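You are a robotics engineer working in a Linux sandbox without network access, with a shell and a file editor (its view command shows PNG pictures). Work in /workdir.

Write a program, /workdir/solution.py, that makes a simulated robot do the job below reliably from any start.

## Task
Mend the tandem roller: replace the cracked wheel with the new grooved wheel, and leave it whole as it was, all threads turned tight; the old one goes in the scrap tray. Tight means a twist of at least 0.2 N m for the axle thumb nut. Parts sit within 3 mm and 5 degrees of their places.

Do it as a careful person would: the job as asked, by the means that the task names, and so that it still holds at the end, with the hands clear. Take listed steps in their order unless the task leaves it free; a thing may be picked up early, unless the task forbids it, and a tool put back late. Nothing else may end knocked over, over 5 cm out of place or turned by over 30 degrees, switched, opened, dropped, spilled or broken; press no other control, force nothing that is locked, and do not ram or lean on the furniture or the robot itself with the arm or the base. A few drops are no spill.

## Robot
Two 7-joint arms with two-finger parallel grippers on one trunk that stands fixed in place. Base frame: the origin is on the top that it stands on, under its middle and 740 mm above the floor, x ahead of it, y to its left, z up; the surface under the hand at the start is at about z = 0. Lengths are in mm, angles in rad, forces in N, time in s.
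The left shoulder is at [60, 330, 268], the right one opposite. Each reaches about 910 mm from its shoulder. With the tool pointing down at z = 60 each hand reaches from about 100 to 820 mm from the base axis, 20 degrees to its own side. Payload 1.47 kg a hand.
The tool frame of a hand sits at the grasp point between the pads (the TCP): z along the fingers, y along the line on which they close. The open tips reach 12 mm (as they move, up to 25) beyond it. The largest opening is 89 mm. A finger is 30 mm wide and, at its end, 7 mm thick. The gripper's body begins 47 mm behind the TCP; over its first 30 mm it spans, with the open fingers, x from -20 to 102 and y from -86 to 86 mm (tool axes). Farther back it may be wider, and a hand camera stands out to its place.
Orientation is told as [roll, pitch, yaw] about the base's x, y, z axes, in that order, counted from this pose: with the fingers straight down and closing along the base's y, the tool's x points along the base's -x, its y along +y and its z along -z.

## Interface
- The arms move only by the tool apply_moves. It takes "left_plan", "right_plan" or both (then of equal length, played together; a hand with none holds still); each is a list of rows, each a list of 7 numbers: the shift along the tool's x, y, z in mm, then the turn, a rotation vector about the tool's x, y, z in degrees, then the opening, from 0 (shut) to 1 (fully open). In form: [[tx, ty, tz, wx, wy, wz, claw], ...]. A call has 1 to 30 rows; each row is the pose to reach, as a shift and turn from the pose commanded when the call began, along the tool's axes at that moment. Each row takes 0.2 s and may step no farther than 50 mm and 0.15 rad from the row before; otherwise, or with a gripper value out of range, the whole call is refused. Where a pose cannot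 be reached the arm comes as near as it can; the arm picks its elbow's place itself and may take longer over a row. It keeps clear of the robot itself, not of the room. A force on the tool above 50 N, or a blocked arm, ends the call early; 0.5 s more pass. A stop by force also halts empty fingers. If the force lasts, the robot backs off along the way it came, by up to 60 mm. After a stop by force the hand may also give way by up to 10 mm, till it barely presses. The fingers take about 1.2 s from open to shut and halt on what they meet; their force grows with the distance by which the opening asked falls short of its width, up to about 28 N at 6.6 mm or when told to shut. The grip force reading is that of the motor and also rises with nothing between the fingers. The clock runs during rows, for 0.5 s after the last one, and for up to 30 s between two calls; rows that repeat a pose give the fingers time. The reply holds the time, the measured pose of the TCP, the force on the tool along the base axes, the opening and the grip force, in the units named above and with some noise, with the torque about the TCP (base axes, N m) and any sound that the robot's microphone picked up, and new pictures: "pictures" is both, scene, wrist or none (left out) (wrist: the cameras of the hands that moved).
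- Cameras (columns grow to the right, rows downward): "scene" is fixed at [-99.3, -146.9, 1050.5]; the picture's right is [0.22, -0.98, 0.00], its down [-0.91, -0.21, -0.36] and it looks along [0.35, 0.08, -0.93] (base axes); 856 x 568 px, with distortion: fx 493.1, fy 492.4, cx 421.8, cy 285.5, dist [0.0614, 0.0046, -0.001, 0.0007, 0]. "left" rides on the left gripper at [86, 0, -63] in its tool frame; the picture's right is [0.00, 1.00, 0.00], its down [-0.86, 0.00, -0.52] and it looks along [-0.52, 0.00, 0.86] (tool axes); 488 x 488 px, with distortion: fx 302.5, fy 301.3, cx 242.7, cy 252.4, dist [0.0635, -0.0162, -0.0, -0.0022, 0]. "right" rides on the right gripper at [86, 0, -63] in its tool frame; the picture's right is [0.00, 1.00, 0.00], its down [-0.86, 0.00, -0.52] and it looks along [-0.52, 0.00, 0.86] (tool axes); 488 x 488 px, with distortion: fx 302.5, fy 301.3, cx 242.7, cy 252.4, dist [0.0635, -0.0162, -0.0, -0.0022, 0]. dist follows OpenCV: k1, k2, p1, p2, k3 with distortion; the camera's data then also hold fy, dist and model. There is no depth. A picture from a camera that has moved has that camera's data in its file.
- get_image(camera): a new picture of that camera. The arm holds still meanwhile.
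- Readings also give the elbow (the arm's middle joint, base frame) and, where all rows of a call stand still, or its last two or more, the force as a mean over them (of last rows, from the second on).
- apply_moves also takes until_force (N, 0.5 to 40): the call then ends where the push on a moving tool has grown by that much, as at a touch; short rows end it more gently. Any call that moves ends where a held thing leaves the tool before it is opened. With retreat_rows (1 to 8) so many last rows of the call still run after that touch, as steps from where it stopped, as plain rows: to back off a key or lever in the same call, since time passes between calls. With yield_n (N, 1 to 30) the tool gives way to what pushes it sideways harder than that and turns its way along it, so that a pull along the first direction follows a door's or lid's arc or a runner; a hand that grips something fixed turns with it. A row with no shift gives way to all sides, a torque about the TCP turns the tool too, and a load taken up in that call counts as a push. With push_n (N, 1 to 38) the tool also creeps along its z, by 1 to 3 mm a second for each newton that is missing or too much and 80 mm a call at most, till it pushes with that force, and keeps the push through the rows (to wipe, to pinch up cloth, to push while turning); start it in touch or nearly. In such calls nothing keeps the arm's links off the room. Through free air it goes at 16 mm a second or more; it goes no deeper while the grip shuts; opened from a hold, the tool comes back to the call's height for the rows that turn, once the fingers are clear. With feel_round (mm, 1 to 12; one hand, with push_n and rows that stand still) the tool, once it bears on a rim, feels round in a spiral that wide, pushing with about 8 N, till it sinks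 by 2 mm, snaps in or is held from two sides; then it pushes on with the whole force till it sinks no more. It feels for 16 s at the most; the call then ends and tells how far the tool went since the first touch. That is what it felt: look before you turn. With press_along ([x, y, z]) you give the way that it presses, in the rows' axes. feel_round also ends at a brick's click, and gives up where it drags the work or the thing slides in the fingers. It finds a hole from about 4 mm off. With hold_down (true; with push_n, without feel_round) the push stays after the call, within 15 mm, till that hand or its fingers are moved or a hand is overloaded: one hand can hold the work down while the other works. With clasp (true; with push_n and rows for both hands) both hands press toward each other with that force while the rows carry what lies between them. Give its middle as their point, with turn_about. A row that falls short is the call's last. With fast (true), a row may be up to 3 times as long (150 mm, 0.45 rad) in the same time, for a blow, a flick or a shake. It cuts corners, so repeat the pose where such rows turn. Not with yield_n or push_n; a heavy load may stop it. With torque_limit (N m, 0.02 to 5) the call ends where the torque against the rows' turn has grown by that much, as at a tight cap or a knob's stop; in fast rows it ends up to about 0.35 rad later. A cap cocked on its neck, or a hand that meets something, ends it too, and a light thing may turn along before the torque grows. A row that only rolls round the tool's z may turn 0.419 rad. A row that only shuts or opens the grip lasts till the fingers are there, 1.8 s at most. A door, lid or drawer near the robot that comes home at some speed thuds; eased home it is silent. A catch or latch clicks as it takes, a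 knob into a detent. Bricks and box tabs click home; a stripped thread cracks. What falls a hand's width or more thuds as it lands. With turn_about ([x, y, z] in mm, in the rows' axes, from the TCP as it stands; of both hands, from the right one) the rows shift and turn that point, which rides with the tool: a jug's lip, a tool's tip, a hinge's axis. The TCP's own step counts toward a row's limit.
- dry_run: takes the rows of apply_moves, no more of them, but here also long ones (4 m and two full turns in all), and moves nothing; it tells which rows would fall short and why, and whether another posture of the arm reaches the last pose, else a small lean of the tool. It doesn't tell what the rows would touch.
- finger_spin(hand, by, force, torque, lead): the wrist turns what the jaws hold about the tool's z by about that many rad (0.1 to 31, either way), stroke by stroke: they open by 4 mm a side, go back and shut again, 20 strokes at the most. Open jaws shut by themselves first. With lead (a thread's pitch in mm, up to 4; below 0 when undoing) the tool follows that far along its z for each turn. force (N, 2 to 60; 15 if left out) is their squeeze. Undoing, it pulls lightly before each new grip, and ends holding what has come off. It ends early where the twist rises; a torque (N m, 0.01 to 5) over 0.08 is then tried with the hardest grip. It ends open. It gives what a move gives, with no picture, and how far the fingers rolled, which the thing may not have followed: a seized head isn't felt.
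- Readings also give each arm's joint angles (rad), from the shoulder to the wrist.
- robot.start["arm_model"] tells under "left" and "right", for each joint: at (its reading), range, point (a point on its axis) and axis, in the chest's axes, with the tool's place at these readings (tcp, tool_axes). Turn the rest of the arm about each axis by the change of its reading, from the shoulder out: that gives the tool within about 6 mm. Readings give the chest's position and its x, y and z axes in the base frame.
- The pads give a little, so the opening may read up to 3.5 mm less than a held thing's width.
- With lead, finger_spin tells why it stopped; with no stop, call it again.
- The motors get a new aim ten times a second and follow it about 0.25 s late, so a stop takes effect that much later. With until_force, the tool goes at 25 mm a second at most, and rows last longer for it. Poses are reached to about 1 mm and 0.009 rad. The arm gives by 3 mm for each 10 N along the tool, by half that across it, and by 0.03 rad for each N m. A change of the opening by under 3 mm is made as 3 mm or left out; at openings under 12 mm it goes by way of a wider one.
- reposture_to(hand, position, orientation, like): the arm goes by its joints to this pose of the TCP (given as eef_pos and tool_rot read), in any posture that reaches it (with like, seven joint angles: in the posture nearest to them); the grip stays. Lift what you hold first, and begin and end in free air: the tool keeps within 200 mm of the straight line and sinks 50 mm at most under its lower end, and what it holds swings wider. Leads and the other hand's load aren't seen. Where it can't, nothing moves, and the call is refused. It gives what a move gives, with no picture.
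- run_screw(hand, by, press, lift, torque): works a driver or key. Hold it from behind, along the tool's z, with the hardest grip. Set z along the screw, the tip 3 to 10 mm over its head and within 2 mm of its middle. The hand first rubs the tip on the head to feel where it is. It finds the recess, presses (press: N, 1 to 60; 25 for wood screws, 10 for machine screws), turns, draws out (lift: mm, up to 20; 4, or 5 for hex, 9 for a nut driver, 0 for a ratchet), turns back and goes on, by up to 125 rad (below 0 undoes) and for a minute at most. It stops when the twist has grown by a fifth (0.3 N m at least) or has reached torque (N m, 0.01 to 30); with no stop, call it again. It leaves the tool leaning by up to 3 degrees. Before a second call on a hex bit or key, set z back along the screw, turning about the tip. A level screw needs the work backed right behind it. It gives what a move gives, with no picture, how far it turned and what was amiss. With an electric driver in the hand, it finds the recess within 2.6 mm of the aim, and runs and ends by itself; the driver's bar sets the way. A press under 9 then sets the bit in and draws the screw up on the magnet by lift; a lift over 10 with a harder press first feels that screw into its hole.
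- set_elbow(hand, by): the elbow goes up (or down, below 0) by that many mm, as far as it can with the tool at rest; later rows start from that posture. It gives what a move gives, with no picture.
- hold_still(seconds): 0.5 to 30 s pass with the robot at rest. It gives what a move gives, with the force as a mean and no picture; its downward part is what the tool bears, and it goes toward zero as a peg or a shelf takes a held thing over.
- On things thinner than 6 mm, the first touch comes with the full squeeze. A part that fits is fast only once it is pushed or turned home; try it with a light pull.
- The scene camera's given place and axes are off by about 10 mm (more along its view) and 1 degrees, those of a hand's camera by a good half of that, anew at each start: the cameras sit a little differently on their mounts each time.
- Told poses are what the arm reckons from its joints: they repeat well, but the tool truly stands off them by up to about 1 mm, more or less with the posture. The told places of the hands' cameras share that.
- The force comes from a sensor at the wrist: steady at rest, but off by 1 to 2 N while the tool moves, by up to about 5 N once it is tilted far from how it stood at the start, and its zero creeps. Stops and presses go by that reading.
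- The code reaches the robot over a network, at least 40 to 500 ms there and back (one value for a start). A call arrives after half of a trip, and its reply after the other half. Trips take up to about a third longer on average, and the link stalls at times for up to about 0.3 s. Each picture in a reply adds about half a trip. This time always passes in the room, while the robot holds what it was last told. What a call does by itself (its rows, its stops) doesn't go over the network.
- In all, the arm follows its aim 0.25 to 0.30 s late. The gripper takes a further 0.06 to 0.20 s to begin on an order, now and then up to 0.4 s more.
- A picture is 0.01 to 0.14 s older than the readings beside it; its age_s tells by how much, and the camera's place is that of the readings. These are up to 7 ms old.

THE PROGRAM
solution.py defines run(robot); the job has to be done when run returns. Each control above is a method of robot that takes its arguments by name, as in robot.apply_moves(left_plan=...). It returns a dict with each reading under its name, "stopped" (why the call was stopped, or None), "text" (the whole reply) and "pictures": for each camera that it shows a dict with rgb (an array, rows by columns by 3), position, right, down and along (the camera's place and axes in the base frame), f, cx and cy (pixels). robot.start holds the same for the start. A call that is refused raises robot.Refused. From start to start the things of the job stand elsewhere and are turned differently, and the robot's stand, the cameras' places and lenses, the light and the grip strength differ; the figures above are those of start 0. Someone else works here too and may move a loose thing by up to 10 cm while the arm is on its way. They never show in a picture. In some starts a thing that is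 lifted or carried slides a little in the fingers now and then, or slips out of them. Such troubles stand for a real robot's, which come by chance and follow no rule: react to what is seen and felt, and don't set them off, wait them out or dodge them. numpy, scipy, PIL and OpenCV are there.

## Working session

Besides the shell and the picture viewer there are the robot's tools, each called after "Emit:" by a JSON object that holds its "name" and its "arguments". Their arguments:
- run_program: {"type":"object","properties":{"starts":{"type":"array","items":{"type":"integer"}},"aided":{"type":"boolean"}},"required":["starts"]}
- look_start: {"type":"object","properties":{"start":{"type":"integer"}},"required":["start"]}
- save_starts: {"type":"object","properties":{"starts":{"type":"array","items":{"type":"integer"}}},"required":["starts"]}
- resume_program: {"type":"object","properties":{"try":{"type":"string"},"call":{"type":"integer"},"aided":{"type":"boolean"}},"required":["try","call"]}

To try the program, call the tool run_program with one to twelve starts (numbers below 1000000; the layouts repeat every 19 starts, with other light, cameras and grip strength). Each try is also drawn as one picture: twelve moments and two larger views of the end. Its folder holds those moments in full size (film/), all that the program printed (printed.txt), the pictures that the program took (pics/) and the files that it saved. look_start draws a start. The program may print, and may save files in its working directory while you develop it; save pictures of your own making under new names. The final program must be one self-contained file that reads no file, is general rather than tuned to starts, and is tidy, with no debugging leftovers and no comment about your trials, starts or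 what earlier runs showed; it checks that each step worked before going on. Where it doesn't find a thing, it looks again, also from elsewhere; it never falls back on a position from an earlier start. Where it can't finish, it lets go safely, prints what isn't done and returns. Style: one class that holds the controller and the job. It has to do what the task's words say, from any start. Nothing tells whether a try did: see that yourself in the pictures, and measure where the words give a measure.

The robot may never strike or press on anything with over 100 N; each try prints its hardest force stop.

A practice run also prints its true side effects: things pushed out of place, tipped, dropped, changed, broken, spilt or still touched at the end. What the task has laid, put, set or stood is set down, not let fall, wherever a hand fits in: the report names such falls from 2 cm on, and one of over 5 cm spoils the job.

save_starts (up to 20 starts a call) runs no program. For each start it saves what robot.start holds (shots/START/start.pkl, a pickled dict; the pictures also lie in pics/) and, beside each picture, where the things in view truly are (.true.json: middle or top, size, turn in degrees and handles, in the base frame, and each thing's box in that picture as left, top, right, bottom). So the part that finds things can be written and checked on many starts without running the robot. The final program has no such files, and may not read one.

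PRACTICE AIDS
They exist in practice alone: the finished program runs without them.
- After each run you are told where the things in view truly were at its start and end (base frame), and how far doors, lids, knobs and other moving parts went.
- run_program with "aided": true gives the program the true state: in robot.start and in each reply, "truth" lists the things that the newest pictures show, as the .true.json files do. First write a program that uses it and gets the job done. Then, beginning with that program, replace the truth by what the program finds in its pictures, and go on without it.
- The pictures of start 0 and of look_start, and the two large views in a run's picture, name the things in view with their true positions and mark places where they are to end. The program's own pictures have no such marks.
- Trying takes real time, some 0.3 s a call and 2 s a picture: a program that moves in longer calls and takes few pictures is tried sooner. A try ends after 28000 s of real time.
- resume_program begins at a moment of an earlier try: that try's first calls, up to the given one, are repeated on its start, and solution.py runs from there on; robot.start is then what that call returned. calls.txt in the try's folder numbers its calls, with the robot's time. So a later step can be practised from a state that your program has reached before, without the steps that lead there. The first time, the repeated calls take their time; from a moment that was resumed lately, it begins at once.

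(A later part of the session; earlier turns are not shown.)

```bash
cd /workdir; cat src/c_motion.py
```

```text
    # ------------------------------------------------------------------ arm and gripper

    def command(self, name, **arguments):
        try:
            self.state = getattr(self.robot, name)(**arguments)
        except self.robot.Refused as refusal:
            raise RuntimeError(f'a move was refused ({refusal})') from refusal
        return self.state

    def reading(self, name):
        return np.array(self.state[f'{self.hand}_{name}'], float)

    def here(self):
        frame = pose(*self.reading('eef_pos'))
        frame[:3, :3] = Rotation.from_euler('xyz', self.reading('tool_rot')).as_matrix()
        return frame @ pose(yaw=180)

    def polar(self, frame, hand=None):
        """Distance and bearing of a place from the shoulder."""
        x, y = frame[:2, 3] - self.shoulder[hand or self.hand]
        return np.hypot(x, y), np.degrees(np.arctan2(y, x))

    def roll_at(self, frame):
        return wrap(yaw_of(frame) - self.polar(frame)[1])

    def rows(self, poses):
        steps = steps_of(FLIP @ inv(self.here()) @ np.array(poses) @ FLIP)
        for last, turn in zip(steps[:, 3:], steps[1:, 3:]):
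            if norm(turn - last) > 180:         # count on past half a turn
                turn *= 1 - 360 / norm(turn)
        return [[*step, self.opening[self.hand] / FULL_OPENING] for step in steps.tolist()]

    def play(self, poses, **options):
        """Pass through the poses in one call; tell why it stopped early, if it did."""
        stopped = self.command('apply_moves', **{self.hand + '_plan': self.rows(poses)},
                               **options)['stopped']
        if 'left the tool' in (stopped or ''):
            self.command('hold_still', seconds=1.0)
        self.check_load()
        return stopped

    def check_load(self):
        if self.load and self.reading('width') < 0.6 * self.grip_width:
            part, self.load = self.load, None
            part.pose, part.place = self.here() @ self.grip, 'lost'
            raise RuntimeError('it left the fingers')

    def follow(self, poses):
        """Pass through the poses in free air and come to rest at the last one."""
        for first in range(0, len(poses), 29):
            leg = [self.here(), *poses[first:first + 29]]
            stopped = self.play(leg[1:] + leg[-1:])
            misses = norm(steps_of(inv(self.here()) @ np.array(leg)) * [1, 1, 1, 2, 2, 2], axis=1)
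            if stopped or misses[-1] > 8:
                back = leg[:max(np.argmin(misses), 1)][::-1]
                self.play([*self.line(back[0]), *back[1:5]])
                raise RuntimeError(f'the arm did not get through ({stopped or "out of reach"})')

    def line(self, goal, step=25.0):
        start = self.here()
        whole = steps_of(inv(start) @ goal)
        count = int(np.ceil(max(norm(whole[:3]) / step, norm(whole[3:]) / 7, 1)))
        return start @ motion(np.outer(np.arange(1, count + 1) / count, whole))

    def settle(self, goal):
        """Go to a pose nearby as exactly as the arm can."""
        for _ in range(4):
            miss = steps_of(inv(self.here()) @ goal)
            if norm(miss[:2]) < 0.55 and abs(miss[2]) < 0.8 and norm(miss[3:]) < 0.7:
                break
            small = np.abs(miss) < 1.6
            self.follow(self.line(self.here() @ motion(np.where(small, 0.55, 1) * miss)))

    def feel(self, goal, force, step=2.0):
        """Go slowly in a straight line; tell whether something stopped the hand."""
        poses = self.line(goal, step)
        return any(self.play(poses[first:first + 30], until_force=force)
                   for first in range(0, len(poses), 30))

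    def roll(self, angle, climb=0.0, step=23.5, **options):
        """Turn the hand about its own axis; tell whether the turn was stopped."""
        count = int(np.ceil(abs(angle) / step + 1e-6))
        share = np.append(np.arange(1, count + 1) / count, 1)
        return self.play(self.here() @ pose(z=climb * share, yaw=angle * share), **options)

    def jaws(self, opening):
        self.opening[self.hand] = opening
        self.play([self.here()])

    def first_short(self, poses):
        """The index of the first pose that the arm could not reach, or None."""
        text = self.robot.dry_run(**{self.hand + '_plan': self.rows(poses)})['text']
        short = re.search(r'fall short: rows? (\d+)', text)
        return int(short.group(1)) - 1 if short else None

    def home(self):
        """The pose in which the upper arm stands upright, high over everything."""
        x, y = self.shoulder[self.hand]
        return pose(x + 412, y, 509, 0)

    def take_posture(self, twist=0.0):
        """At home, bring the elbow to the top; a twist swings the shoulder's housing aside."""
        self.command('reposture_to', hand=self.hand, position=self.home()[:3, 3].tolist(),
                     orientation=[0.0, 0.0, np.pi], like=[twist, 0.0, -twist, 1.2, 0.0, 1.9, 0.0])

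    def rise(self):
        """Go straight up over everything, as far as the arm reaches with ease."""
        upward = self.line(raised(self.here(), 520 - self.here()[2, 3]), step=20)
        self.follow(upward[:self.first_short(upward)][:-2])

    def get_ready(self):
        """Rise, unwind the wrist and go home."""
        self.rise()
        self.roll(np.degrees(self.reading('joint angles')[6]) * (-1 if self.hand == 'left' else 1))
        self.travel(self.home())
        self.take_posture()

    def use(self, hand):
        """Put the working arm away and work with this one."""
        if hand != self.hand:
            self.travel(self.home())
            self.take_posture(twist=np.pi / 2)
            self.hand = hand
            self.take_posture()

    # ------------------------------------------------------------------ room to move

    def hull(self, opening):
        """Points that outline the hand and what it holds, in the hand's frame."""
        points = [(x, side * (opening / 2 + out), up - tip_depth(opening))
                  for x, (out, up) in FINGER for side in (-1, 1)]
        points += [(x, y, z) for z in (47, 90, 130) for x, y in (
            (-25, -70), (25, -70), (-25, 70), (25, 70), (-35, 0), (65, -35), (65, 35),
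            (102, -30), (102, 0), (102, 30))]
        for radius, z in ((55, 170), (55, 220), (80, 270), (115, HAND_LENGTH)):
            points += list(circle(radius, 8)[0] + [0, 0, z])
        if self.load:
            points += list(placed(self.grip, self.load.shape.body[::2]))
        return np.array(points, float)

    def solids(self, but=None):
        """What stands about, as pairs of a frame and the solids in it."""
        fixed = [(self.leaflet, LEAFLET_SOLIDS), (self.tray, TRAY_SOLIDS)]
        places = ['bench', 'tray']
        if but is None or but.place != 'roller':
            fixed.append((self.roller, CARRIAGE_SOLIDS))
            places.append('roller')
        for part in self.parts:
            if part.place in places and part is not but:
                length, width = np.abs(part.shape.points[:, :2]).max(0)
                fixed.append((part.pose, [(0, 0, length, width, part.pose[2, 3] + part.shape.height,
                                           0 if part.shape is COVER else width, 99)]))
        return [(frame, solids) for frame, solids in fixed if frame is not None]

    def depth_in(self, points, margin, but=None):
        """How far each point would have to rise to clear what stands within a margin of it."""
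        depth = np.full(points.shape[:-1], -np.inf)
        for frame, solids in self.solids(but):
            x, y = np.moveaxis((points[..., :2] - frame[:2, 3]) @ frame[:2, :2], -1, 0)
            for at_x, at_y, length, width, height, corner, steepness in solids:
                off = np.hypot(np.maximum(np.abs(x - at_x) - length + corner, 0),
                               np.maximum(np.abs(y - at_y) - width + corner, 0)) - corner
                top = np.minimum(height, steepness * (y - at_y + width + margin))
                depth = np.where(off < margin, np.maximum(depth, top - points[..., 2]), depth)
        return depth

    def overlap(self, poses, opening, margin, but=None):
        """How far the hand at each pose would have to rise to keep a margin from everything."""
        return self.depth_in(placed(np.array(poses), self.hull(opening)), margin, but).max(-1)

    def rise_needed(self, poses, hull, margin, but):
        """How far a hull at each pose would have to rise to clear the bench and all on it."""
        points = placed(poses, hull)
        return np.maximum(self.depth_in(points, margin, but), -points[..., 2]).max(-1)

    def clearance(self, poses, opening, but=None):
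        """The widest of a few margins that the hand keeps at each pose, or 0."""
        return np.max([margin * (self.overlap(poses, opening, margin, but) <= 0)
                       for margin in (25, 14, 8, 4, 1)], 0)

    def swing(self, start, goal):
        """Poses that swing round the shoulder from the start to the goal, as low as is safe."""
        ends = []
        for frame in (start, goal):
            ends.append([*self.polar(frame), frame[2, 3], self.roll_at(frame),
                         *yaw_and_lean(frame)[1]])
        change = np.subtract(ends[1], ends[0])
        change[1] = wrap(change[1])
        length = np.hypot(change[0], np.radians(change[1]) * max(ends[0][0], ends[1][0]))
        turn = np.hypot(change[1] + change[3], norm(change[4:]))
        count = int(np.ceil(max(np.hypot(length, change[2]) / 32, turn / 7.5, 1)))
        poses = []
        for share in np.linspace(0, 1, count + 1):
            radius, bearing, z, roll, *lean = ends[0] + share * change
            frame = pose(*self.shoulder[self.hand], z, bearing) @ pose(radius, yaw=roll)
            poses.append(leaning(frame, lean))
        lift = np.maximum(self.overlap(poses, self.opening[self.hand], 24) + 9, 0)
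        spacing = np.abs(np.subtract.outer(range(count + 1), range(count + 1)))
        lift = (lift - 12 * np.maximum(spacing - 1, 0)).max(1).clip(0)
        up = np.linspace(0, lift[0], int(lift[0] / 25) + 2)[1:]
        down = np.linspace(lift[-1], 0, int(lift[-1] / 25) + 2)
        return ([raised(start, by) for by in up if by > 0]
                + [raised(frame, by) for frame, by in zip(poses[1:], lift[1:])]
                + [raised(goal, by) for by in down if lift[-1] > 0])

    def route(self, goal, *onward):
        """A way to the goal that the arm can take and go on from, or None."""
        if abs(self.roll_at(goal)) > WRIST_LIMIT:
            return None
        start = self.here()
        turn = self.roll_at(goal) - self.roll_at(start)
        hub = pose(OPEN_X, np.mean([start[1, 3], goal[1, 3]]), max(start[2, 3], goal[2, 3], 110))
        hub = hub @ pose(yaw=self.polar(hub)[1] + self.roll_at(start))
        for stops in ([], [hub, hub @ pose(yaw=turn)]):
            stops = [start, *stops, goal]
            poses = [frame for ends in zip(stops, stops[1:]) for frame in self.swing(*ends)]
            tried = poses[::-(1 + len(poses) // 27)][::-1]
            if self.first_short(tried + list(onward)) is None:
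                return poses
        return None

    def travel(self, goal):
        poses = self.route(goal)
        if poses is None:
            raise RuntimeError('the arm finds no way there')
        self.follow(poses)
        plane = pose(*self.shoulder[self.hand], 0, self.polar(goal)[1])
        if self.load is None and tilt_of(goal) < 5 and self.reading('joint angles')[5] < 0:
            self.rise()                         # the wrist has flipped over
            self.take_posture()
            self.travel(goal)
        elif abs(placed(inv(plane), self.reading('elbow'))[0, 1]) > 70:
            self.command('set_elbow', hand=self.hand, by=200)
            self.check_load()

    def wrist_is_free(self, goal):
        """Whether the wrist keeps off the robot and stays bent the usual way at this pose."""
        wrist = goal @ pose(z=HAND_LENGTH)
        radius = self.polar(wrist)[0]
        return (min(self.polar(goal)[0] - 90, 550) < radius < REACH[1]
                and min(norm(wrist[:2, 3] - column) for column in self.columns) > 210)

    def least_lean(self, frame, hand=None):
        """How far the fingers must point outward (or inward, below 0) to get to a place."""
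        radius = self.polar(frame, hand)[0]
        return np.degrees(np.arcsin(np.clip((radius - np.clip(radius, *REACH)) / HAND_LENGTH, -1, 1)))

    def outward(self, frame, angle):
        """The pose tipped so that the fingers point away from the shoulder."""
        bearing = np.radians(self.polar(frame)[1])
        return leaning(frame, angle * np.array([np.sin(bearing), -np.cos(bearing), 0]))
```

```bash
cd /workdir; cat src/d_vision.py
```

```text
    # ------------------------------------------------------------------ pictures

    def look(self, camera=None):
        camera = camera or self.hand
        return self.view(camera, self.robot.get_image(camera=camera)['pictures'][camera])

    def view(self, camera, picture):
        """A picture with its camera's pose and, for each colour, how much each pixel has it."""
        told = np.eye(4)
        told[:3] = np.column_stack([picture[key] for key in ('right', 'down', 'along', 'position')])
        logs = np.log(cv2.GaussianBlur(picture['rgb'].astype(np.float32), (0, 0), 0.7) + 6)
        tones = np.dstack([logs[..., 0] - logs[..., 1], logs[..., 2] - logs[..., 1], logs[..., 1]])
        red, blue, light = cv2.split(tones)
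        bluish = (blue - red > 0.15) & (blue > -0.12) & (red < -0.08) & (light > 3.8)
        if bluish.mean() > 0.03:
            self.bench_tone[camera] = np.median(tones[bluish], 0)
        glare = ramp(logs[..., :2].min(-1), np.log(240), np.log(254)) * ramp(blue, -0.04, -0.1)
        red, blue, light = cv2.split(tones - self.bench_tone.get(camera, BENCH_TONE))
        warm = ramp(red, 0.09, 0.17)
        neutral = warm * ramp(red, 0.47, 0.39) * ramp(blue, -0.5, -0.38)
        glint = np.maximum(glare, ramp(light, 0.25, 0.45) * warm * ramp(blue, -0.2, -0.35))
        layers = dict(
            bench=(1 - warm) * ramp(red, -0.25, -0.17) * ramp(blue, -0.25, -0.15)
            * ramp(light, -1.4, -1.1),
            white=neutral * ramp(light, -0.7, -0.4),
            dark=neutral * ramp(light, 0.1, -0.2),
            brass=np.maximum(glint, ramp(blue, -0.55, -0.8) * ramp(red, 0.22, 0.3)
                             * ramp(red, 0.8, 0.65)),
            brown=ramp(red, 0.34, 0.46) * ramp(red, 0.95, 0.8) * ramp(blue, -0.95, -0.8)
            * ramp(light, 0.2, -0.1),
            orange=ramp(red, 0.5, 0.72) * ramp(blue, -0.25, -0.42),
            red=ramp(red, 0.55, 0.85) * ramp(blue, -0.7, -0.5),
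            logs=logs)
        return SimpleNamespace(camera=camera, told=told, layers=layers, dist=picture['dist'],
                               focal=(picture['f'], picture['fy']),
                               centre=(picture['cx'], picture['cy']))

    def project(self, view, points, mount=None):
        """The pixels of points; those far outside of the view land outside of the picture."""
        mount = self.mount.get(view.camera, np.eye(4)) if mount is None else mount
        camera = view.told @ mount
        x, y, z = np.moveaxis((points - camera[:3, 3]) @ camera[:3, :3], -1, 0)
        z = np.maximum(z, 1e-3)
        x, y = np.clip(x / z, -1.3, 1.3), np.clip(y / z, -1.3, 1.3)
        k1, k2, p1, p2, k3 = view.dist
        rr = x * x + y * y
        stretch = 1 + rr * (k1 + rr * (k2 + rr * k3)) + 2 * (p1 * y + p2 * x)
        return np.stack([x * stretch + p2 * rr, y * stretch + p1 * rr], -1) * view.focal + view.centre

    @staticmethod
    def read(layer, pixels):
        """A layer's values at rows of pixels; 0 outside of the picture."""
        pixels = pixels.astype(np.float32)
        return np.concatenate([cv2.remap(layer, pixels[first:first + 30000], None, cv2.INTER_LINEAR)
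                               for first in range(0, len(pixels), 30000)])

    def sample(self, view, layer, poses, points):
        """A layer's values at the points for each of the poses."""
        return self.read(view.layers[layer],
                         self.project(view, placed(poses.reshape(-1, 4, 4), points)))

    def outline_match(self, view, shape, poses, margin, ground=None):
        """The share of the silhouette that has the shape's colour inside and the ground outside."""
        def values_at(layer, shift):
            values = self.sample(view, layer, poses, shape.points + shift * shape.normals)
            return values.reshape(len(values), 2, -1)
        outside = values_at(ground, margin) if ground else 1 - values_at(shape.colour, margin)
        return (values_at(shape.colour, -margin).min(1) * outside.max(1)).mean(1)

    def rim_match(self, view, face, poses):
        """How sharply the picture changes across the rims of a face."""
        inner, outer = (self.sample(view, 'logs', poses, face[0] + shift * face[1])
                        for shift in (-0.5, 0.5))
        change = norm(inner - outer, axis=-1)
        return (change / (change + 0.6)).mean(1)

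    def body_match(self, view, shape, poses, margin):
        """How well the silhouette of a shape stands out, whichever way up it lies."""
        pixels = self.project(view, placed(poses, shape.body[::2]))
        farthest = (pixels @ circle(1, 16)[0][:, :2].T).argmax(1)
        corners = np.take_along_axis(pixels, farthest[..., None], 1)
        sides = np.roll(corners, -1, 1) - corners
        lengths = norm(sides, axis=-1) + 1e-6
        scale = view.focal[0] / norm(poses[:, :3, 3] - view.told[:3, 3], axis=1)
        outward = sides[..., ::-1] * [1, -1] * (margin * scale[:, None] / lengths)[..., None]
        layer = view.layers[shape.colour] + 0.5 * (1 - view.layers['bench'])
        steps = [self.read(layer, corners + share * sides - outward)
                 - self.read(layer, corners + share * sides + outward) for share in (0.17, 0.5, 0.83)]
        return (np.mean(steps, 0) * lengths).sum(1) / lengths.sum(1)

    def face_match(self, view, shape, poses):
        """How well the rims show on the face that is turned to the camera."""
        ray = view.told[:3, 3] - poses[:, :3, 3]
        facing = (ray * poses[:, :3, 2]).sum(1) / norm(ray, axis=1)
        return sum(ramp(side * facing, 0.1, 0.3) * (self.rim_match(view, face, poses) - 0.25)
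                   for side, face in ((1, shape.top), (-1, shape.underside)))

    def roller_match(self, view, poses, margin):
        """Two nuts on a dark cover, with bench all round."""
        nuts = [self.outline_match(view, NUT, poses @ pose(x, 0, NUT_Z), margin)
                for x in (-STUD_X, STUD_X)]
        cover = self.outline_match(view, COVER, poses @ pose(0, COVER_Y, COVER_Z), margin, 'bench')
        around = self.sample(view, 'bench', poses, rectangle(230, 130)[0]).mean(1)
        return (nuts[0] * nuts[1] * cover * around) ** 0.25

    def refine(self, match, start, spread, rounds=6, count=200):
        """Draw poses ever closer round the best ones; give the result and how well it matches."""
        middle, cover = np.zeros(6), np.diag(np.square(spread)).astype(float)
        for _ in range(rounds):
            steps = self.random.multivariate_normal(middle, cover, count)
            best = steps[np.argsort(match(start @ motion(steps)))[-count // 8:]]
            middle, cover = best.mean(0), 0.85 * np.cov(best.T) + 0.15 * cover
        frame = start @ motion(middle)
        return frame, float(match(frame[None])[0])

    def sharpen(self, view, shape, start, spread, ground=None):
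        """Fit an upright shape that lies near a pose: by its silhouette, then by its rims."""
        def match(poses, margins, weight):
            return (sum(self.outline_match(view, shape, poses, margin, ground) for margin in margins)
                    + weight * self.rim_match(view, shape.top, poses))
        frame, _ = self.refine(lambda poses: match(poses, (4.5, 2), 1.5), start, spread)
        frame, _ = self.refine(lambda poses: match(poses, (1.2,), 5), frame,
                               np.minimum(spread, [0.8, 0.8, 0.8, 2, 2, 0.5]))
        return frame, float(match(frame[None], (5 if shape is TRAY else 3,), 0)[0])

    def fit_any_way_up(self, views, shape, middles, others):
        """The best match and pose of a shape, other than the known ones, near one of these places."""
        to_foot = pose(z=-np.mean(shape.band))

        def coarse(poses, margin=4):
            known = sum(norm((poses @ to_foot - other)[:, :3, :] @ [0, 0, shape.height / 2, 1], axis=1)
                        < 0.7 * shape.width for other in others)
            return np.mean([self.body_match(view, shape, poses @ to_foot, margin)
                            for view in views], 0) - known

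        def fine(poses):
            sunk = np.maximum(-1 - placed(poses @ to_foot, shape.body[::4])[..., 2].min(1), 0)
            faces = np.mean([self.face_match(view, shape, poses @ to_foot) for view in views], 0)
            return (coarse(poses, 1.2) + coarse(poses, 3)) / 2 + 2 * faces - 0.1 * sunk
        if shape is COVER:
            few = [pose(yaw=yaw) @ motion([0, 0, 0, *lean, 0]) for yaw in range(0, 360, 15)
                   for lean in ((0, 7), (0, 28), (45, 0), (80, 0))]
            many = [pose(yaw=yaw) @ motion([0, 0, 0, roll, pitch, 0]) for yaw in range(0, 360, 6)
                    for roll in (-66, -44, -22, 0, 22, 44, 66, 90)
                    for pitch in (-30, -15, 0, 15, 30)]
        else:
            few = [pose(), *(pose(yaw=[0, 45, 90, 135]) @ pitched(90))]
            many = [pose(), pitched(180), *(pose(yaw=yaw) @ pitched(tilt) for yaw in range(0, 360, 20)
                                            for tilt in (20, 41, 65, 90, 120, 150))]
        poses = (middles[:, None] @ np.array(few)).reshape(-1, 4, 4)
        matches = np.concatenate([coarse(poses[first:first + 2000])
                                  for first in range(0, len(poses), 2000)])
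        fits = []
        for _ in range(2):
            best = poses[np.argmax(matches)]
            matches[apart(poses, best) < 0.6 * shape.width] = -1
            best, _ = self.refine(coarse, best, [3, 3, 3, 8, 8, 3], 4, 100)
            turned = pose(*best[:3, 3]) @ np.array(many)
            values = fine(turned)
            for _ in range(5):
                start = turned[np.argmax(values)]
                values[norm(turned[:, :3, :3] - start[:3, :3], axis=(1, 2)) < 0.8] = -9
                fits.append(self.refine(fine, start, [1.5, 1.5, 1.5, 8, 8, 2], 6, 100))
        turned_over = to_foot @ pose(z=shape.height) @ pitched(180) @ inv(to_foot)
        for spread in ([1.5, 1.5, 2, 9, 9, 2], [1, 1, 1.5, 6, 6, 1], [0.5, 0.5, 0.5, 3, 3, 1]):
            best, _ = max(fits, key=lambda fit: fit[1])
            fits += [self.refine(fine, start, spread, 8) for start in (best, best @ turned_over)]
        frame, match = max(fits, key=lambda fit: fit[1])
        return match, frame @ to_foot

    def grid(self, centre, radius, step, z=0.0):
        x, y = np.mgrid[-radius:radius + 1:step, -radius:radius + 1:step].reshape(2, -1)
        near = np.hypot(x, y) <= radius
        return pose(centre[0, 3] + x[near], centre[1, 3] + y[near], z)

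    def sightings(self, view, shape, places, margin, ground='bench', count=4):
        """The few best matches of a shape at these places, well apart, as (match, pose)."""
        inside = shape.points[len(shape.points) // 2:] * [0.7, 0.3, 1]
        places = places[self.sample(view, shape.colour, places, inside[::8]).mean(1) > 0.25]
        poses = (places[:, None] @ pose(yaw=list(shape.yaws))).reshape(-1, 4, 4)
        found = []
        matches = self.outline_match(view, shape, poses, margin, ground) if len(poses) else []
        while len(found) < count and np.max(matches, initial=0) > 0.15:
            best = np.argmax(matches)
            found.append((float(matches[best]), poses[best]))
            matches[apart(poses, poses[best]) < 0.8 * shape.width] = 0
        return found

    def roller_sightings(self, view, places):
        found = []
        for _, nut in self.sightings(view, NUT, raised(places, NUT_Z), 4, None, count=12):
            poses = raised(nut, -NUT_Z) @ pose(yaw=np.arange(0, 360, 4)) @ pose(STUD_X)
            poses = np.concatenate([poses, poses @ pose(yaw=180)])
            matches = self.roller_match(view, poses, 4)
            if matches.max() > 0.3:
                found.append(self.refine(lambda tried: self.roller_match(view, tried, 3),
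                                         poses[np.argmax(matches)], [2, 2, 0, 0, 0, 2], 3, 80)[::-1])
        return found

    @staticmethod
    def agreed(sightings):
        """Places sorted by how strongly the views agree on them, from a list for each view."""
        left = [found for in_view in sightings for found in in_view]

        def support(frame):
            return sum(max([match ** 3 for match, other in in_view if apart(frame, other) < 35],
                           default=0) for in_view in sightings)
        places = []
        for _, frame in sorted(left, key=lambda found: -support(found[1]) - found[0]):
            if all(apart(frame, other) > 45 for other in places):
                places.append(frame)
        return places

    def find_leaflet(self, views):
        """The leaflet's easel, as the pose of the middle of its foot, or None."""
        def match(poses, margin):
            total = 0
            for view in views:
                inner, outer = (self.sample(view, 'white', poses, edge[::2, :][:28])
                                for edge in (LEAFLET.points - margin * LEAFLET.normals,
                                             LEAFLET.points + margin * LEAFLET.normals))
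                front = self.sample(view, 'bench', poses, foot - [0, margin, 0])
                back = self.sample(view, 'white', poses, foot + [0, 0.45 * margin, 0.9 * margin])
                total = total + (inner - outer).mean(1) + (front * back).mean(1)
            return total
        foot = np.outer(np.linspace(-190, 190, 8), [1, 0, 0])
        places = self.grid(self.roller, 520, 30)
        poses = (places[:, None] @ pose(yaw=np.arange(0, 360, 15))).reshape(-1, 4, 4)
        poses = poses[(inv(poses) @ self.roller)[:, 1, 3] < 0]
        fits = [self.refine(lambda tried: match(tried, 22) + match(tried, 8), poses[index],
                            [20, 15, 0, 0, 0, 6], 6, 120)
                for index in np.argsort(match(poses, 25))[-3:]]
        frame, value = max(fits, key=lambda fit: fit[1])
        self.note('leaflet', frame, value)
        return frame if value > 1 else None
```

```bash
cd /workdir; sed -n 1,420p src/e_job.py
```

```text
    # ------------------------------------------------------------------ finding things

    def panorama(self):
        """Pictures all round from where the hand is."""
        views = []
        for roll in (140, 70, 0, -70, -140):
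            self.roll(roll - self.roll_at(self.here()))
            views.append(self.look())
        return views

    def survey(self):
        """Find the roller, the leaflet, the tray and the new wheel, and choose the arm."""
        views = [self.view('scene', self.robot.start['pictures']['scene'])]
        for self.hand in HANDS:
            self.get_ready()
        bench = self.grid(pose(400, 0), 720, 6)
        for shift in ((0, 0), (-140, 110), (90, 150)):
            views.append(self.look('scene'))
            for self.hand, inward in zip(HANDS, (-1, 1)):
                self.travel(pose(shift[0], inward * shift[1]) @ self.home())
                views += self.panorama()
                self.travel(self.home())
            found = [self.agreed([self.roller_sightings(view, bench) for view in views]),
                     self.agreed([self.sightings(view, TRAY, self.grid(pose(400, 0), 720, 12), 10)
                                  for view in views]),
                     self.agreed([self.sightings(view, NEW_WHEEL, bench, 6) for view in views])]
            if all(found):
                break
        else:
            raise RuntimeError('the roller, the tray or the new wheel is nowhere to be seen')
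        self.overview = views
        self.roller, self.tray, wheel = (places[0] for places in found)
        self.leaflet = self.find_leaflet(views)
        self.new_wheel = self.add_part('new wheel', NEW_WHEEL, wheel, 'bench')

        def effort(hand):
            lean = sum(abs(self.least_lean(self.roller @ pose(x), hand)) for x in (-50, 50))
            return lean, self.polar(self.roller, hand)[0]
        self.main_hand, self.hand = sorted(HANDS, key=effort)
        self.use(self.main_hand)

    def measure_roller(self):
        """Look at the nuts from all round: that places the studs and the camera on its hand."""
        self.opening[self.hand] = 75
        bearing = self.polar(self.roller)[1]
        views = []
        for roll, high, aside in ((140, 0, 0), (105, 1, 25), (70, 0, -15), (35, 1, -25), (0, 0, 0),
                                  (-35, 1, 25), (-70, 0, 15), (-105, 1, -25), (-140, 0, 0)):
            for z in (190, 150, 118) if high else (118,):
                goal = pose(*self.roller[:2, 3], z, bearing + roll) @ pose(-10, aside)
                if self.clearance(goal, 75) >= 14 and self.route(goal):
                    self.travel(goal)
                    views.append(self.look())
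                    break
        for spread in (8, 1.5):
            self.calibrate(views, spread)
        self.roller = max((self.roller, self.roller @ pose(yaw=180)), key=lambda frame: sum(
            self.outline_match(view, COVER, frame @ pose(0, COVER_Y, COVER_Z), 3, 'bench')[0]
            for view in views))
        self.leaflet = self.find_leaflet(self.overview + views[1::2])

    def calibrate(self, views, spread):
        marks = []
        for view in views:
            roller, _ = self.refine(
                lambda poses: sum(self.outline_match(view, NUT, poses @ pose(x, 0, NUT_Z), margin)
                                  for x in (-STUD_X, STUD_X) for margin in (3, 9)),
                self.roller, [spread, spread, 0, 0, 0, spread / 2])
            for x in (-STUD_X, STUD_X):
                nut, match = self.sharpen(view, NUT, roller @ pose(x, 0, NUT_Z), [1, 1, 0, 0, 0, 0])
                if match > 0.5:
                    marks.append((view, x, self.project(view, raised(nut, NUT.height)[:3, 3])))
        if len(marks) < 5:
            raise RuntimeError('the nuts of the roller cannot be made out')

        def misses(guess):
            roller = self.roller @ pose(*guess[6:8], NUT_Z + NUT.height, guess[8])
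            pixels = [self.project(view, (roller @ pose(x))[:3, 3], motion(guess[:6])) - pixel
                      for view, x, pixel in marks]
            return np.append(np.ravel(pixels) / 0.5, guess[:6] / [5, 5, 10, 0.6, 0.6, 0.6])
        best = least_squares(misses, np.zeros(9), loss='soft_l1', f_scale=1.5)
        self.note('calibrate', len(marks), best.x, np.std(best.fun[:-6]) * 0.5)
        self.mount[self.hand] = motion(best.x[:6])
        self.roller = self.roller @ pose(*best.x[6:8], 0, best.x[8])

    def facing_out(self, frame, yaws):
        """The yaws, those first that turn the camera away from the nearest part of the robot."""
        x, y = min((frame[:2, 3] - column for column in self.columns), key=norm)
        return sorted(yaws, key=lambda yaw: abs(wrap(yaw - np.degrees(np.arctan2(y, x)))))

    def hand_poses(self, frame, height, yaws=None, lean_too=False):
        """Hand poses this high over a place: upright where the arm allows, else leaning."""
        bearing = self.polar(frame)[1]
        least = self.least_lean(frame)
        groups = []
        if abs(least) < 3:
            any_yaw = bearing + np.arange(-135, 136, 15)
            groups.append(pose(*raised(frame, height)[:3, 3],
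                               self.facing_out(frame, any_yaw if yaws is None else yaws)))
        if lean_too:
            side = 1 if self.polar(frame)[0] > np.mean(REACH) else -1
            for extra in (3, 7, 12, 18):
                upright = pose(*frame[:3, 3], self.facing_out(frame, [bearing] if yaws is None else yaws))
                groups.append([self.outward(place, least + side * extra) @ pose(z=height)
                               for place in upright])
        return groups

    def choose(self, groups, opening, but=None, back=60, least_room=1):
        """The roomiest pose of the first group that has one which the arm can get down to."""
        for group in groups:
            rooms = self.clearance(group, opening, but)
            for index in np.argsort(-rooms, kind='stable'):
                goal = group[index]
                if rooms[index] >= least_room and self.route(
                        raised(goal, back), raised(goal, back / 2), goal):
                    return goal
        return None

    def recognise(self, view, shape, near, radius, others=()):
        """The pose of a thing that lies flat on the bench, or None."""
        step = 8 if len(shape.yaws) > 1 else 4
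        for _, frame in self.sightings(view, shape, self.grid(near, radius, step), step):
            if all(apart(frame, other) > 20 for other in (*others, self.roller @ pose(y=COVER_Y))):
                turn = 3 if len(shape.yaws) > 1 else 0
                frames = [frame, frame @ pose(yaw=180)] if shape is COVER else [frame]
                fits = [self.sharpen(view, shape, start, [4, 4, 0, 0, 0, turn], 'bench')
                        for start in frames]
                frame, match = max(fits, key=lambda fit: self.rim_match(view, shape.top, fit[0])[0])
                self.note('recognise', shape.colour, frame, match)
                if match > 0.55:
                    return frame
        return None

    def views_round(self, near, height):
        """Pictures of a place from three sides, as far as the arm allows."""
        self.opening[self.hand] = FULL_OPENING
        radius, bearing = self.polar(near)
        spot = pose(*self.shoulder[self.hand], 0, bearing) @ pose(np.clip(radius, 230, 660))
        way = 1 if self.roll_at(self.here()) > 0 else -1
        views = []
        for rolls in ((115, 75), (0, 30, -30), (-115, -75)):
            places = [pose(*spot[:2, 3], height + up, bearing + way * roll) @ pose(back)
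                      for up, back in ((0, 0), (0, -45), (130, 0)) for roll in rolls]
            goal = self.choose([[place] for place in places], FULL_OPENING, back=0, least_room=14)
            if goal is not None:
                self.travel(goal)
                views.append(self.look())
        return views

    def likes_of(self, part):
        """Where the other parts of the same shape are."""
        return [other.pose for other in self.parts if other.shape is part.shape and other is not part]

    def spot(self, views, part, near, radius):
        """The best match of a part in these pictures, whichever way up, and its pose."""
        shape = part.shape
        step = max(shape.width / 7, radius / 60)
        middles = (self.grid(near, radius, step)[:, None] @ pose(z=np.arange(5, 58, step)))
        middles = middles.reshape(-1, 4, 4)

        def tint(reach):
            points = circle(reach, 6)[0]
            return np.mean([self.sample(view, shape.colour, middles, points) for view in views], (0, 2))
        if len(views) < 2:
            return 0, near
        core = tint(3 if shape is COVER else shape.width / 4)
        likely = np.argsort(0.6 * tint(0.9 * shape.width) - core)
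        middles = middles[likely[core[likely] > (0.65 if shape is COVER else 0.45)][:3000]]
        if not len(middles):
            return 0, near
        match, frame = self.fit_any_way_up(views, shape, middles, self.likes_of(part))
        self.note('spot', shape.colour, frame, match, len(middles))
        return match, frame

    def locate(self, part):
        """Look for a lost part from ever higher up, then from close by; note how it lies."""
        near, fits = part.pose, []
        for height in (135, 250, 420):
            match, frame = self.spot(self.views_round(near, height), part, near, 1.2 * height)
            if match > 0.55 and (height > 135 or apart(frame, near) > 55):
                fits.append((match - 0.3, frame))
                match, frame = self.spot(self.views_round(frame, 135), part, frame, 45)
            fits.append((match, frame))
            match, frame = max(fits, key=lambda fit: fit[0])
            if match > 0.9:
                break
        shape = part.shape
        if match < (0.5 if shape is COVER else 0.65):
            raise RuntimeError('it is nowhere to be seen')
        if shape is not NUT and tilt_of(frame) > 90:
            frame = frame @ pose(z=shape.height) @ pitched(180)
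        x, y, z = (inv(self.tray) @ frame @ pose(z=shape.height / 2))[:3, 3]
        askew = abs(wrap(yaw_of(frame) - yaw_of(part.seat))) if shape is COVER else 0
        part.pose, part.place = frame, 'astray'
        if shape is OLD_WHEEL and abs(x) < 55 and abs(y) < 40 and z < 31:
            part.place = 'tray'
        elif apart(frame, part.seat) < 3.5 and max(tilt_of(frame), 3 * askew) < 15:
            part.pose = raised(part.seat, max(frame[2, 3] - part.seat[2, 3], 0))
            part.place = 'roller'
        elif tilt_of(frame) < 9 and placed(frame, shape.body)[:, 2].max() < shape.height + 4.2:
            part.pose = pose(*frame[:2, 3], 0, yaw_of(frame))
        self.note('located', part.place, part.pose)

    def find_cracked_wheel(self):
        """Which of the two wheels is the browned one."""
        yaws = yaw_of(self.roller) + np.array([-90, 90, -45, 45, 135, -135])
        for yaw in self.facing_out(self.roller, yaws):
            goal = self.choose([[pose(*self.roller[:2, 3], 112, yaw)]], 60, back=0)
            if goal is not None:
                self.travel(goal)
                view = self.look()
                tops = self.roller @ pose([-STUD_X, STUD_X], 0, WHEEL_Z + OLD_WHEEL.height)
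                brown, white = (self.sample(view, colour, tops, circle(19)[0]).mean(1)
                                for colour in ('brown', 'white'))
                self.note('wheels', brown, white)
                worn = brown - white
                if abs(worn[0] - worn[1]) > 0.6:
                    return np.argmax(worn)
        raise RuntimeError('it is not clear which wheel is cracked')

    # ------------------------------------------------------------------ taking and laying

    def grasp_yaws(self, shape, frame, on_roller):
        """The hand's yaws for a part: across the cover, and along the roller for what is in it."""
        if shape is COVER:
            return yaw_of(frame) + self.cover_yaws
        if on_roller and shape is not NUT:
            return yaw_of(self.roller) + np.array([-90, 90])
        return None

    def hand_for(self, frame, wanted):
        if abs(self.least_lean(frame, wanted)) <= 15:
            return wanted
        return min(HANDS, key=lambda hand: abs(self.least_lean(frame, hand)))

    def square_grasp(self, part):
        """The hand's pose for taking a part that lies level, or None; sets the opening."""
        shape, on_roller = part.shape, part.place == 'roller'
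        groups = self.hand_poses(part.pose, shape.grasp, self.grasp_yaws(shape, part.pose, on_roller),
                                 lean_too=not on_roller and shape is not COVER)
        hull = self.hull(shape.width)
        groups = [[raised(goal, max(1.5 - placed(goal, hull)[:, 2].min(), 0)) for goal in group]
                  for group in groups]
        for spare in (13,) if on_roller else (28, 12):
            self.opening[self.hand] = shape.width + spare
            goal = self.choose(groups, shape.width + spare, part, least_room=1 if on_roller else 4)
            if goal is not None:
                return goal
        return None

    def odd_grasp(self, part):
        """The hand's pose for a part that lies tilted or hemmed in, or None; sets the opening."""
        shape, frame, band = part.shape, part.pose, part.shape.band
        body = placed(frame, shape.body)
        if shape is COVER and tilt_of(frame) > 50 and abs(frame[2, 1]) > 0.7:   # take it by its faces
            frame = frame @ motion([0, 0, shape.height / 2, -90 * np.sign(frame[2, 1]), 0, 0])
            band = (7, shape.width / 2)
        axis, band = frame[:3, 2], placed(frame, np.outer(band, [0, 0, 1]))
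        heading = np.degrees(np.arctan2(axis[1], axis[0]))
        yaws = yaw_of(frame) + np.array([0, 180]) if shape is COVER else heading + np.arange(0, 360, 15)
        options = []
        for tip, yaw in product({0, min(20, tilt_of(frame)), min(40, tilt_of(frame))}, yaws):
            toward = yaw if axis[2] < -0.98 else heading
            turned = pose(*band.mean(0), toward) @ pitched(-tip) @ pose(yaw=yaw - toward)
            up = axis @ turned[:3, :3]
            askew = np.degrees(np.arcsin(min(abs(up[1]), 1)))
            if shape is COVER and askew > 14:
                continue
            left_over = abs(levelling(up) - np.clip(levelling(up), *PITCH_RANGE))
            cost = askew + 0.3 * left_over + 0.1 * tip + 12 * (not self.wrist_is_free(turned))
            width = np.ptp(body @ turned[:3, 1])
            for spare, margin, penalty in ((14, 4.5, 0), (7, 2.5, 14), (5, 1, 30)):
                shifts = np.array([3, -3, 9, -9] + [25, -25, 45, -45] * (shape is COVER))
                goals = turned @ pose(shifts, 0, tip_depth(width) - 5)
                hull = np.vstack([self.hull(width), self.hull(width + spare)])
                rise = self.rise_needed(goals, hull, margin, part)
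                for shift, goal, by in zip(shifts, goals, np.maximum(rise + 1.5, 0)):
                    goal = raised(goal, by)
                    held = placed(inv(goal), band)[:, 2].max() + tip_depth(width)
                    tried = sum(np.allclose(goal[:3, :3], miss[:3, :3], atol=0.3)
                                and apart(goal, miss) < 10 for miss in part.misses)
                    if held > 2.5 and width + spare < FULL_OPENING:
                        extra = penalty + 0.3 * abs(shift - 3) + 0.5 * by + 25 * tried
                        options.append((cost + extra, width + spare, [goal]))
        path = self.cheapest(options)
        return path[0] if path else None

    def cheapest(self, options):
        """Of (cost, opening, path), the best path that the arm can take, or None; sets the opening."""
        failed = []
        for _, opening, path in sorted(options, key=lambda option: option[0]):
            if not any(np.allclose(path[0][:3, :3], other[:3, :3]) for other in failed):
                self.opening[self.hand] = opening
                if self.route(raised(path[0], 60), raised(path[0], 30), *path):
                    self.note('odd', path, opening, _)
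                    return path
                failed.append(path[0])
        return None

    def shove(self, part):
        """With shut fingers, push a part that cannot be gripped out toward the open bench."""
        body = placed(part.pose, part.shape.body)
        lanes = product(range(0, 360, 15), [0])
        if part.shape is COVER:
            lanes = product(range(0, 360, 90), (0, -22, 22, -60, 60, -72, 72))
        options = []
        for (side, aside), turn, length in product(lanes, (90, -90, 0, 180), (45, 22)):
            lane = pose(*body.mean(0)[:2], 0, yaw_of(part.pose) + side) @ pose(y=aside)
            along, across, z = placed(inv(lane), body).T
            front, half_width = (11, 15) if turn % 180 else (15, 7)
            along = np.where(np.abs(across) < half_width, along, 99)
            top = z[along < along.min() + 8].max()
            tips = lane @ pose(along.min() - front + np.linspace(-6, length, 5), yaw=turn)
            path = np.array([self.outward(tip, self.least_lean(tips[0])) @ pose(z=tip_depth(0))
                             for tip in tips])
            rise = max(self.rise_needed(path, self.hull(0), 3, part).max() + 2, top - 10)
            way = lane[:3, 0]
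            moved = body + np.multiply.outer((10, length / 2, length), way)[:, None]
            blocked = np.mean(self.depth_in(moved, 0.1, part) > 3)
            hemmed_in = np.mean(self.depth_in(moved[-1] * [1, 1, 0], 18, part) > 0)
            if along.min() < 99 and top - rise > 3 and blocked < 0.15:
                cost = (90 * blocked + 30 * hemmed_in + abs(self.least_lean(pose(*moved[-1].mean(0))))
                        + 6 * sum(way @ earlier > 0.9 for earlier in part.shoves)
                        - min(top - rise, 7) - 0.2 * half_width - 0.1 * length)
                options.append((cost + self.random.uniform(0, 3), 0, raised(path, rise)))
        path, part.place = self.cheapest(options), 'lost'
        if path is not None:
            shift = (path[-1] - path[0])[:3, 3]
            part.shoves.append(shift / norm(shift))
            self.travel(raised(path[0], 60))
            if not self.feel(path[0], 6, step=3):
                self.feel(path[-1], 7)
                self.feel(pose(*-8 * part.shoves[-1]) @ self.here(), 7)

    def approach(self, part):
        """Hover over a part and see just where it is; give the hand's pose for the grasp."""
        shape = part.shape
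        for _ in range(4):
            level = part.place == 'roller' or part.pose[2, 3] == 0
            goal = self.square_grasp(part) if level else None
            if goal is None and part.place != 'roller':
                part.place = 'astray'
                goal = self.odd_grasp(part) if len(part.misses) < 2 else None
                if goal is None:
                    self.shove(part)
                    part.misses = []
            if goal is None:
                raise RuntimeError('the hand cannot get at it')
            self.travel(raised(goal, 60))
            if part.place == 'astray':
                return goal
            view, expected = self.look(), part.pose
            if part.place == 'roller':
                turn = 0.5 if shape is COVER else 0
                seen, match = self.sharpen(view, shape, expected, [1, 1, 0, 0, 0, turn])
                self.note('on roller', shape.colour, seen, match)
                if match < 0.4 or apart(seen, expected) > 4:
                    return goal
            else:
                seen = self.recognise(view, shape, expected, 130, self.likes_of(part))
                if seen is None:
                    break
            turn = wrap(yaw_of(seen) - yaw_of(expected)) if shape is COVER else 0
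            part.pose = pose(*seen[:2, 3], expected[2, 3], yaw_of(expected) + turn)
            if apart(part.pose, expected) < 15 and abs(turn) < 8:
                return part.pose @ inv(expected) @ goal
        part.place = 'lost'
        raise RuntimeError('it is not where it was')

    def close_on(self, part):
        self.jaws(0)
        self.grip_width = self.reading('width')
        least, most = (5, 80) if part.place == 'astray' else part.shape.width + np.array([-4.5, 4.5])
        if not least < self.grip_width < most:
            part.place = 'lost'
            raise RuntimeError('the fingers did not close on it')

    def take(self, part):
        """Pick a part up from where it is; a nut on its stud is undone first."""
        goal = self.approach(part)
        part.misses.append(goal)
        self.settle(raised(goal, 50 if part.place == 'astray' else part.shape.height + 8))
        if self.feel(goal, 6, step=4):
            part.place = 'lost'
            raise RuntimeError('the fingers met something on the way down')
        self.settle(goal)
        if part.shape is NUT and part.place == 'roller':
            self.undo(part)
        else:
            self.close_on(part)
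        self.load, self.grip = part, inv(self.here()) @ part.pose
        if part.shape is not COVER:
            self.grip[:3, :3] = pitched(-levelling(self.grip[:3, 2]))[:3, :3]
        self.grip[1, 3] = 0
        if part.shape is COVER and part.place == 'roller':
            self.cover_yaws = np.round([-yaw_of(self.grip) / 180]) * 180
        rise = max(STUD_TOP + 8 - part.pose[2, 3], 5) if part.place != 'bench' else 20
        self.sure = part.place != 'astray' or part.pose[2, 3] == 0
        part.place = 'hand'
        self.note('hold', part)
        start = self.here()
        if self.feel(raised(start, rise), 9, step=3):
            self.feel(start, 5)
            self.let_go(part, 'lost')
            raise RuntimeError('it does not lift freely')
        part.misses, part.shoves = [], []

    def let_go(self, part, place, spare=12):
        part.place, self.load = place, None
        self.jaws(min(max(self.grip_width, part.shape.width) + spare, FULL_OPENING))
        self.follow(self.line(raised(self.here(), 45)))

    def held_squarely(self):
        offset = self.grip[:3, 3] + [0, 0, self.load.shape.grasp]
        return self.sure and tilt_of(self.grip) < 2.5 and norm(offset) < 3

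    def bench_places(self, part, hands):
        """Free places on the bench that these hands reach, those with a short, clear way first."""
        step, half = 5, 100
        x, y = (np.mgrid[-half:half + 1, -half:half + 1] * step + self.roller[:2, 3, None, None])
```

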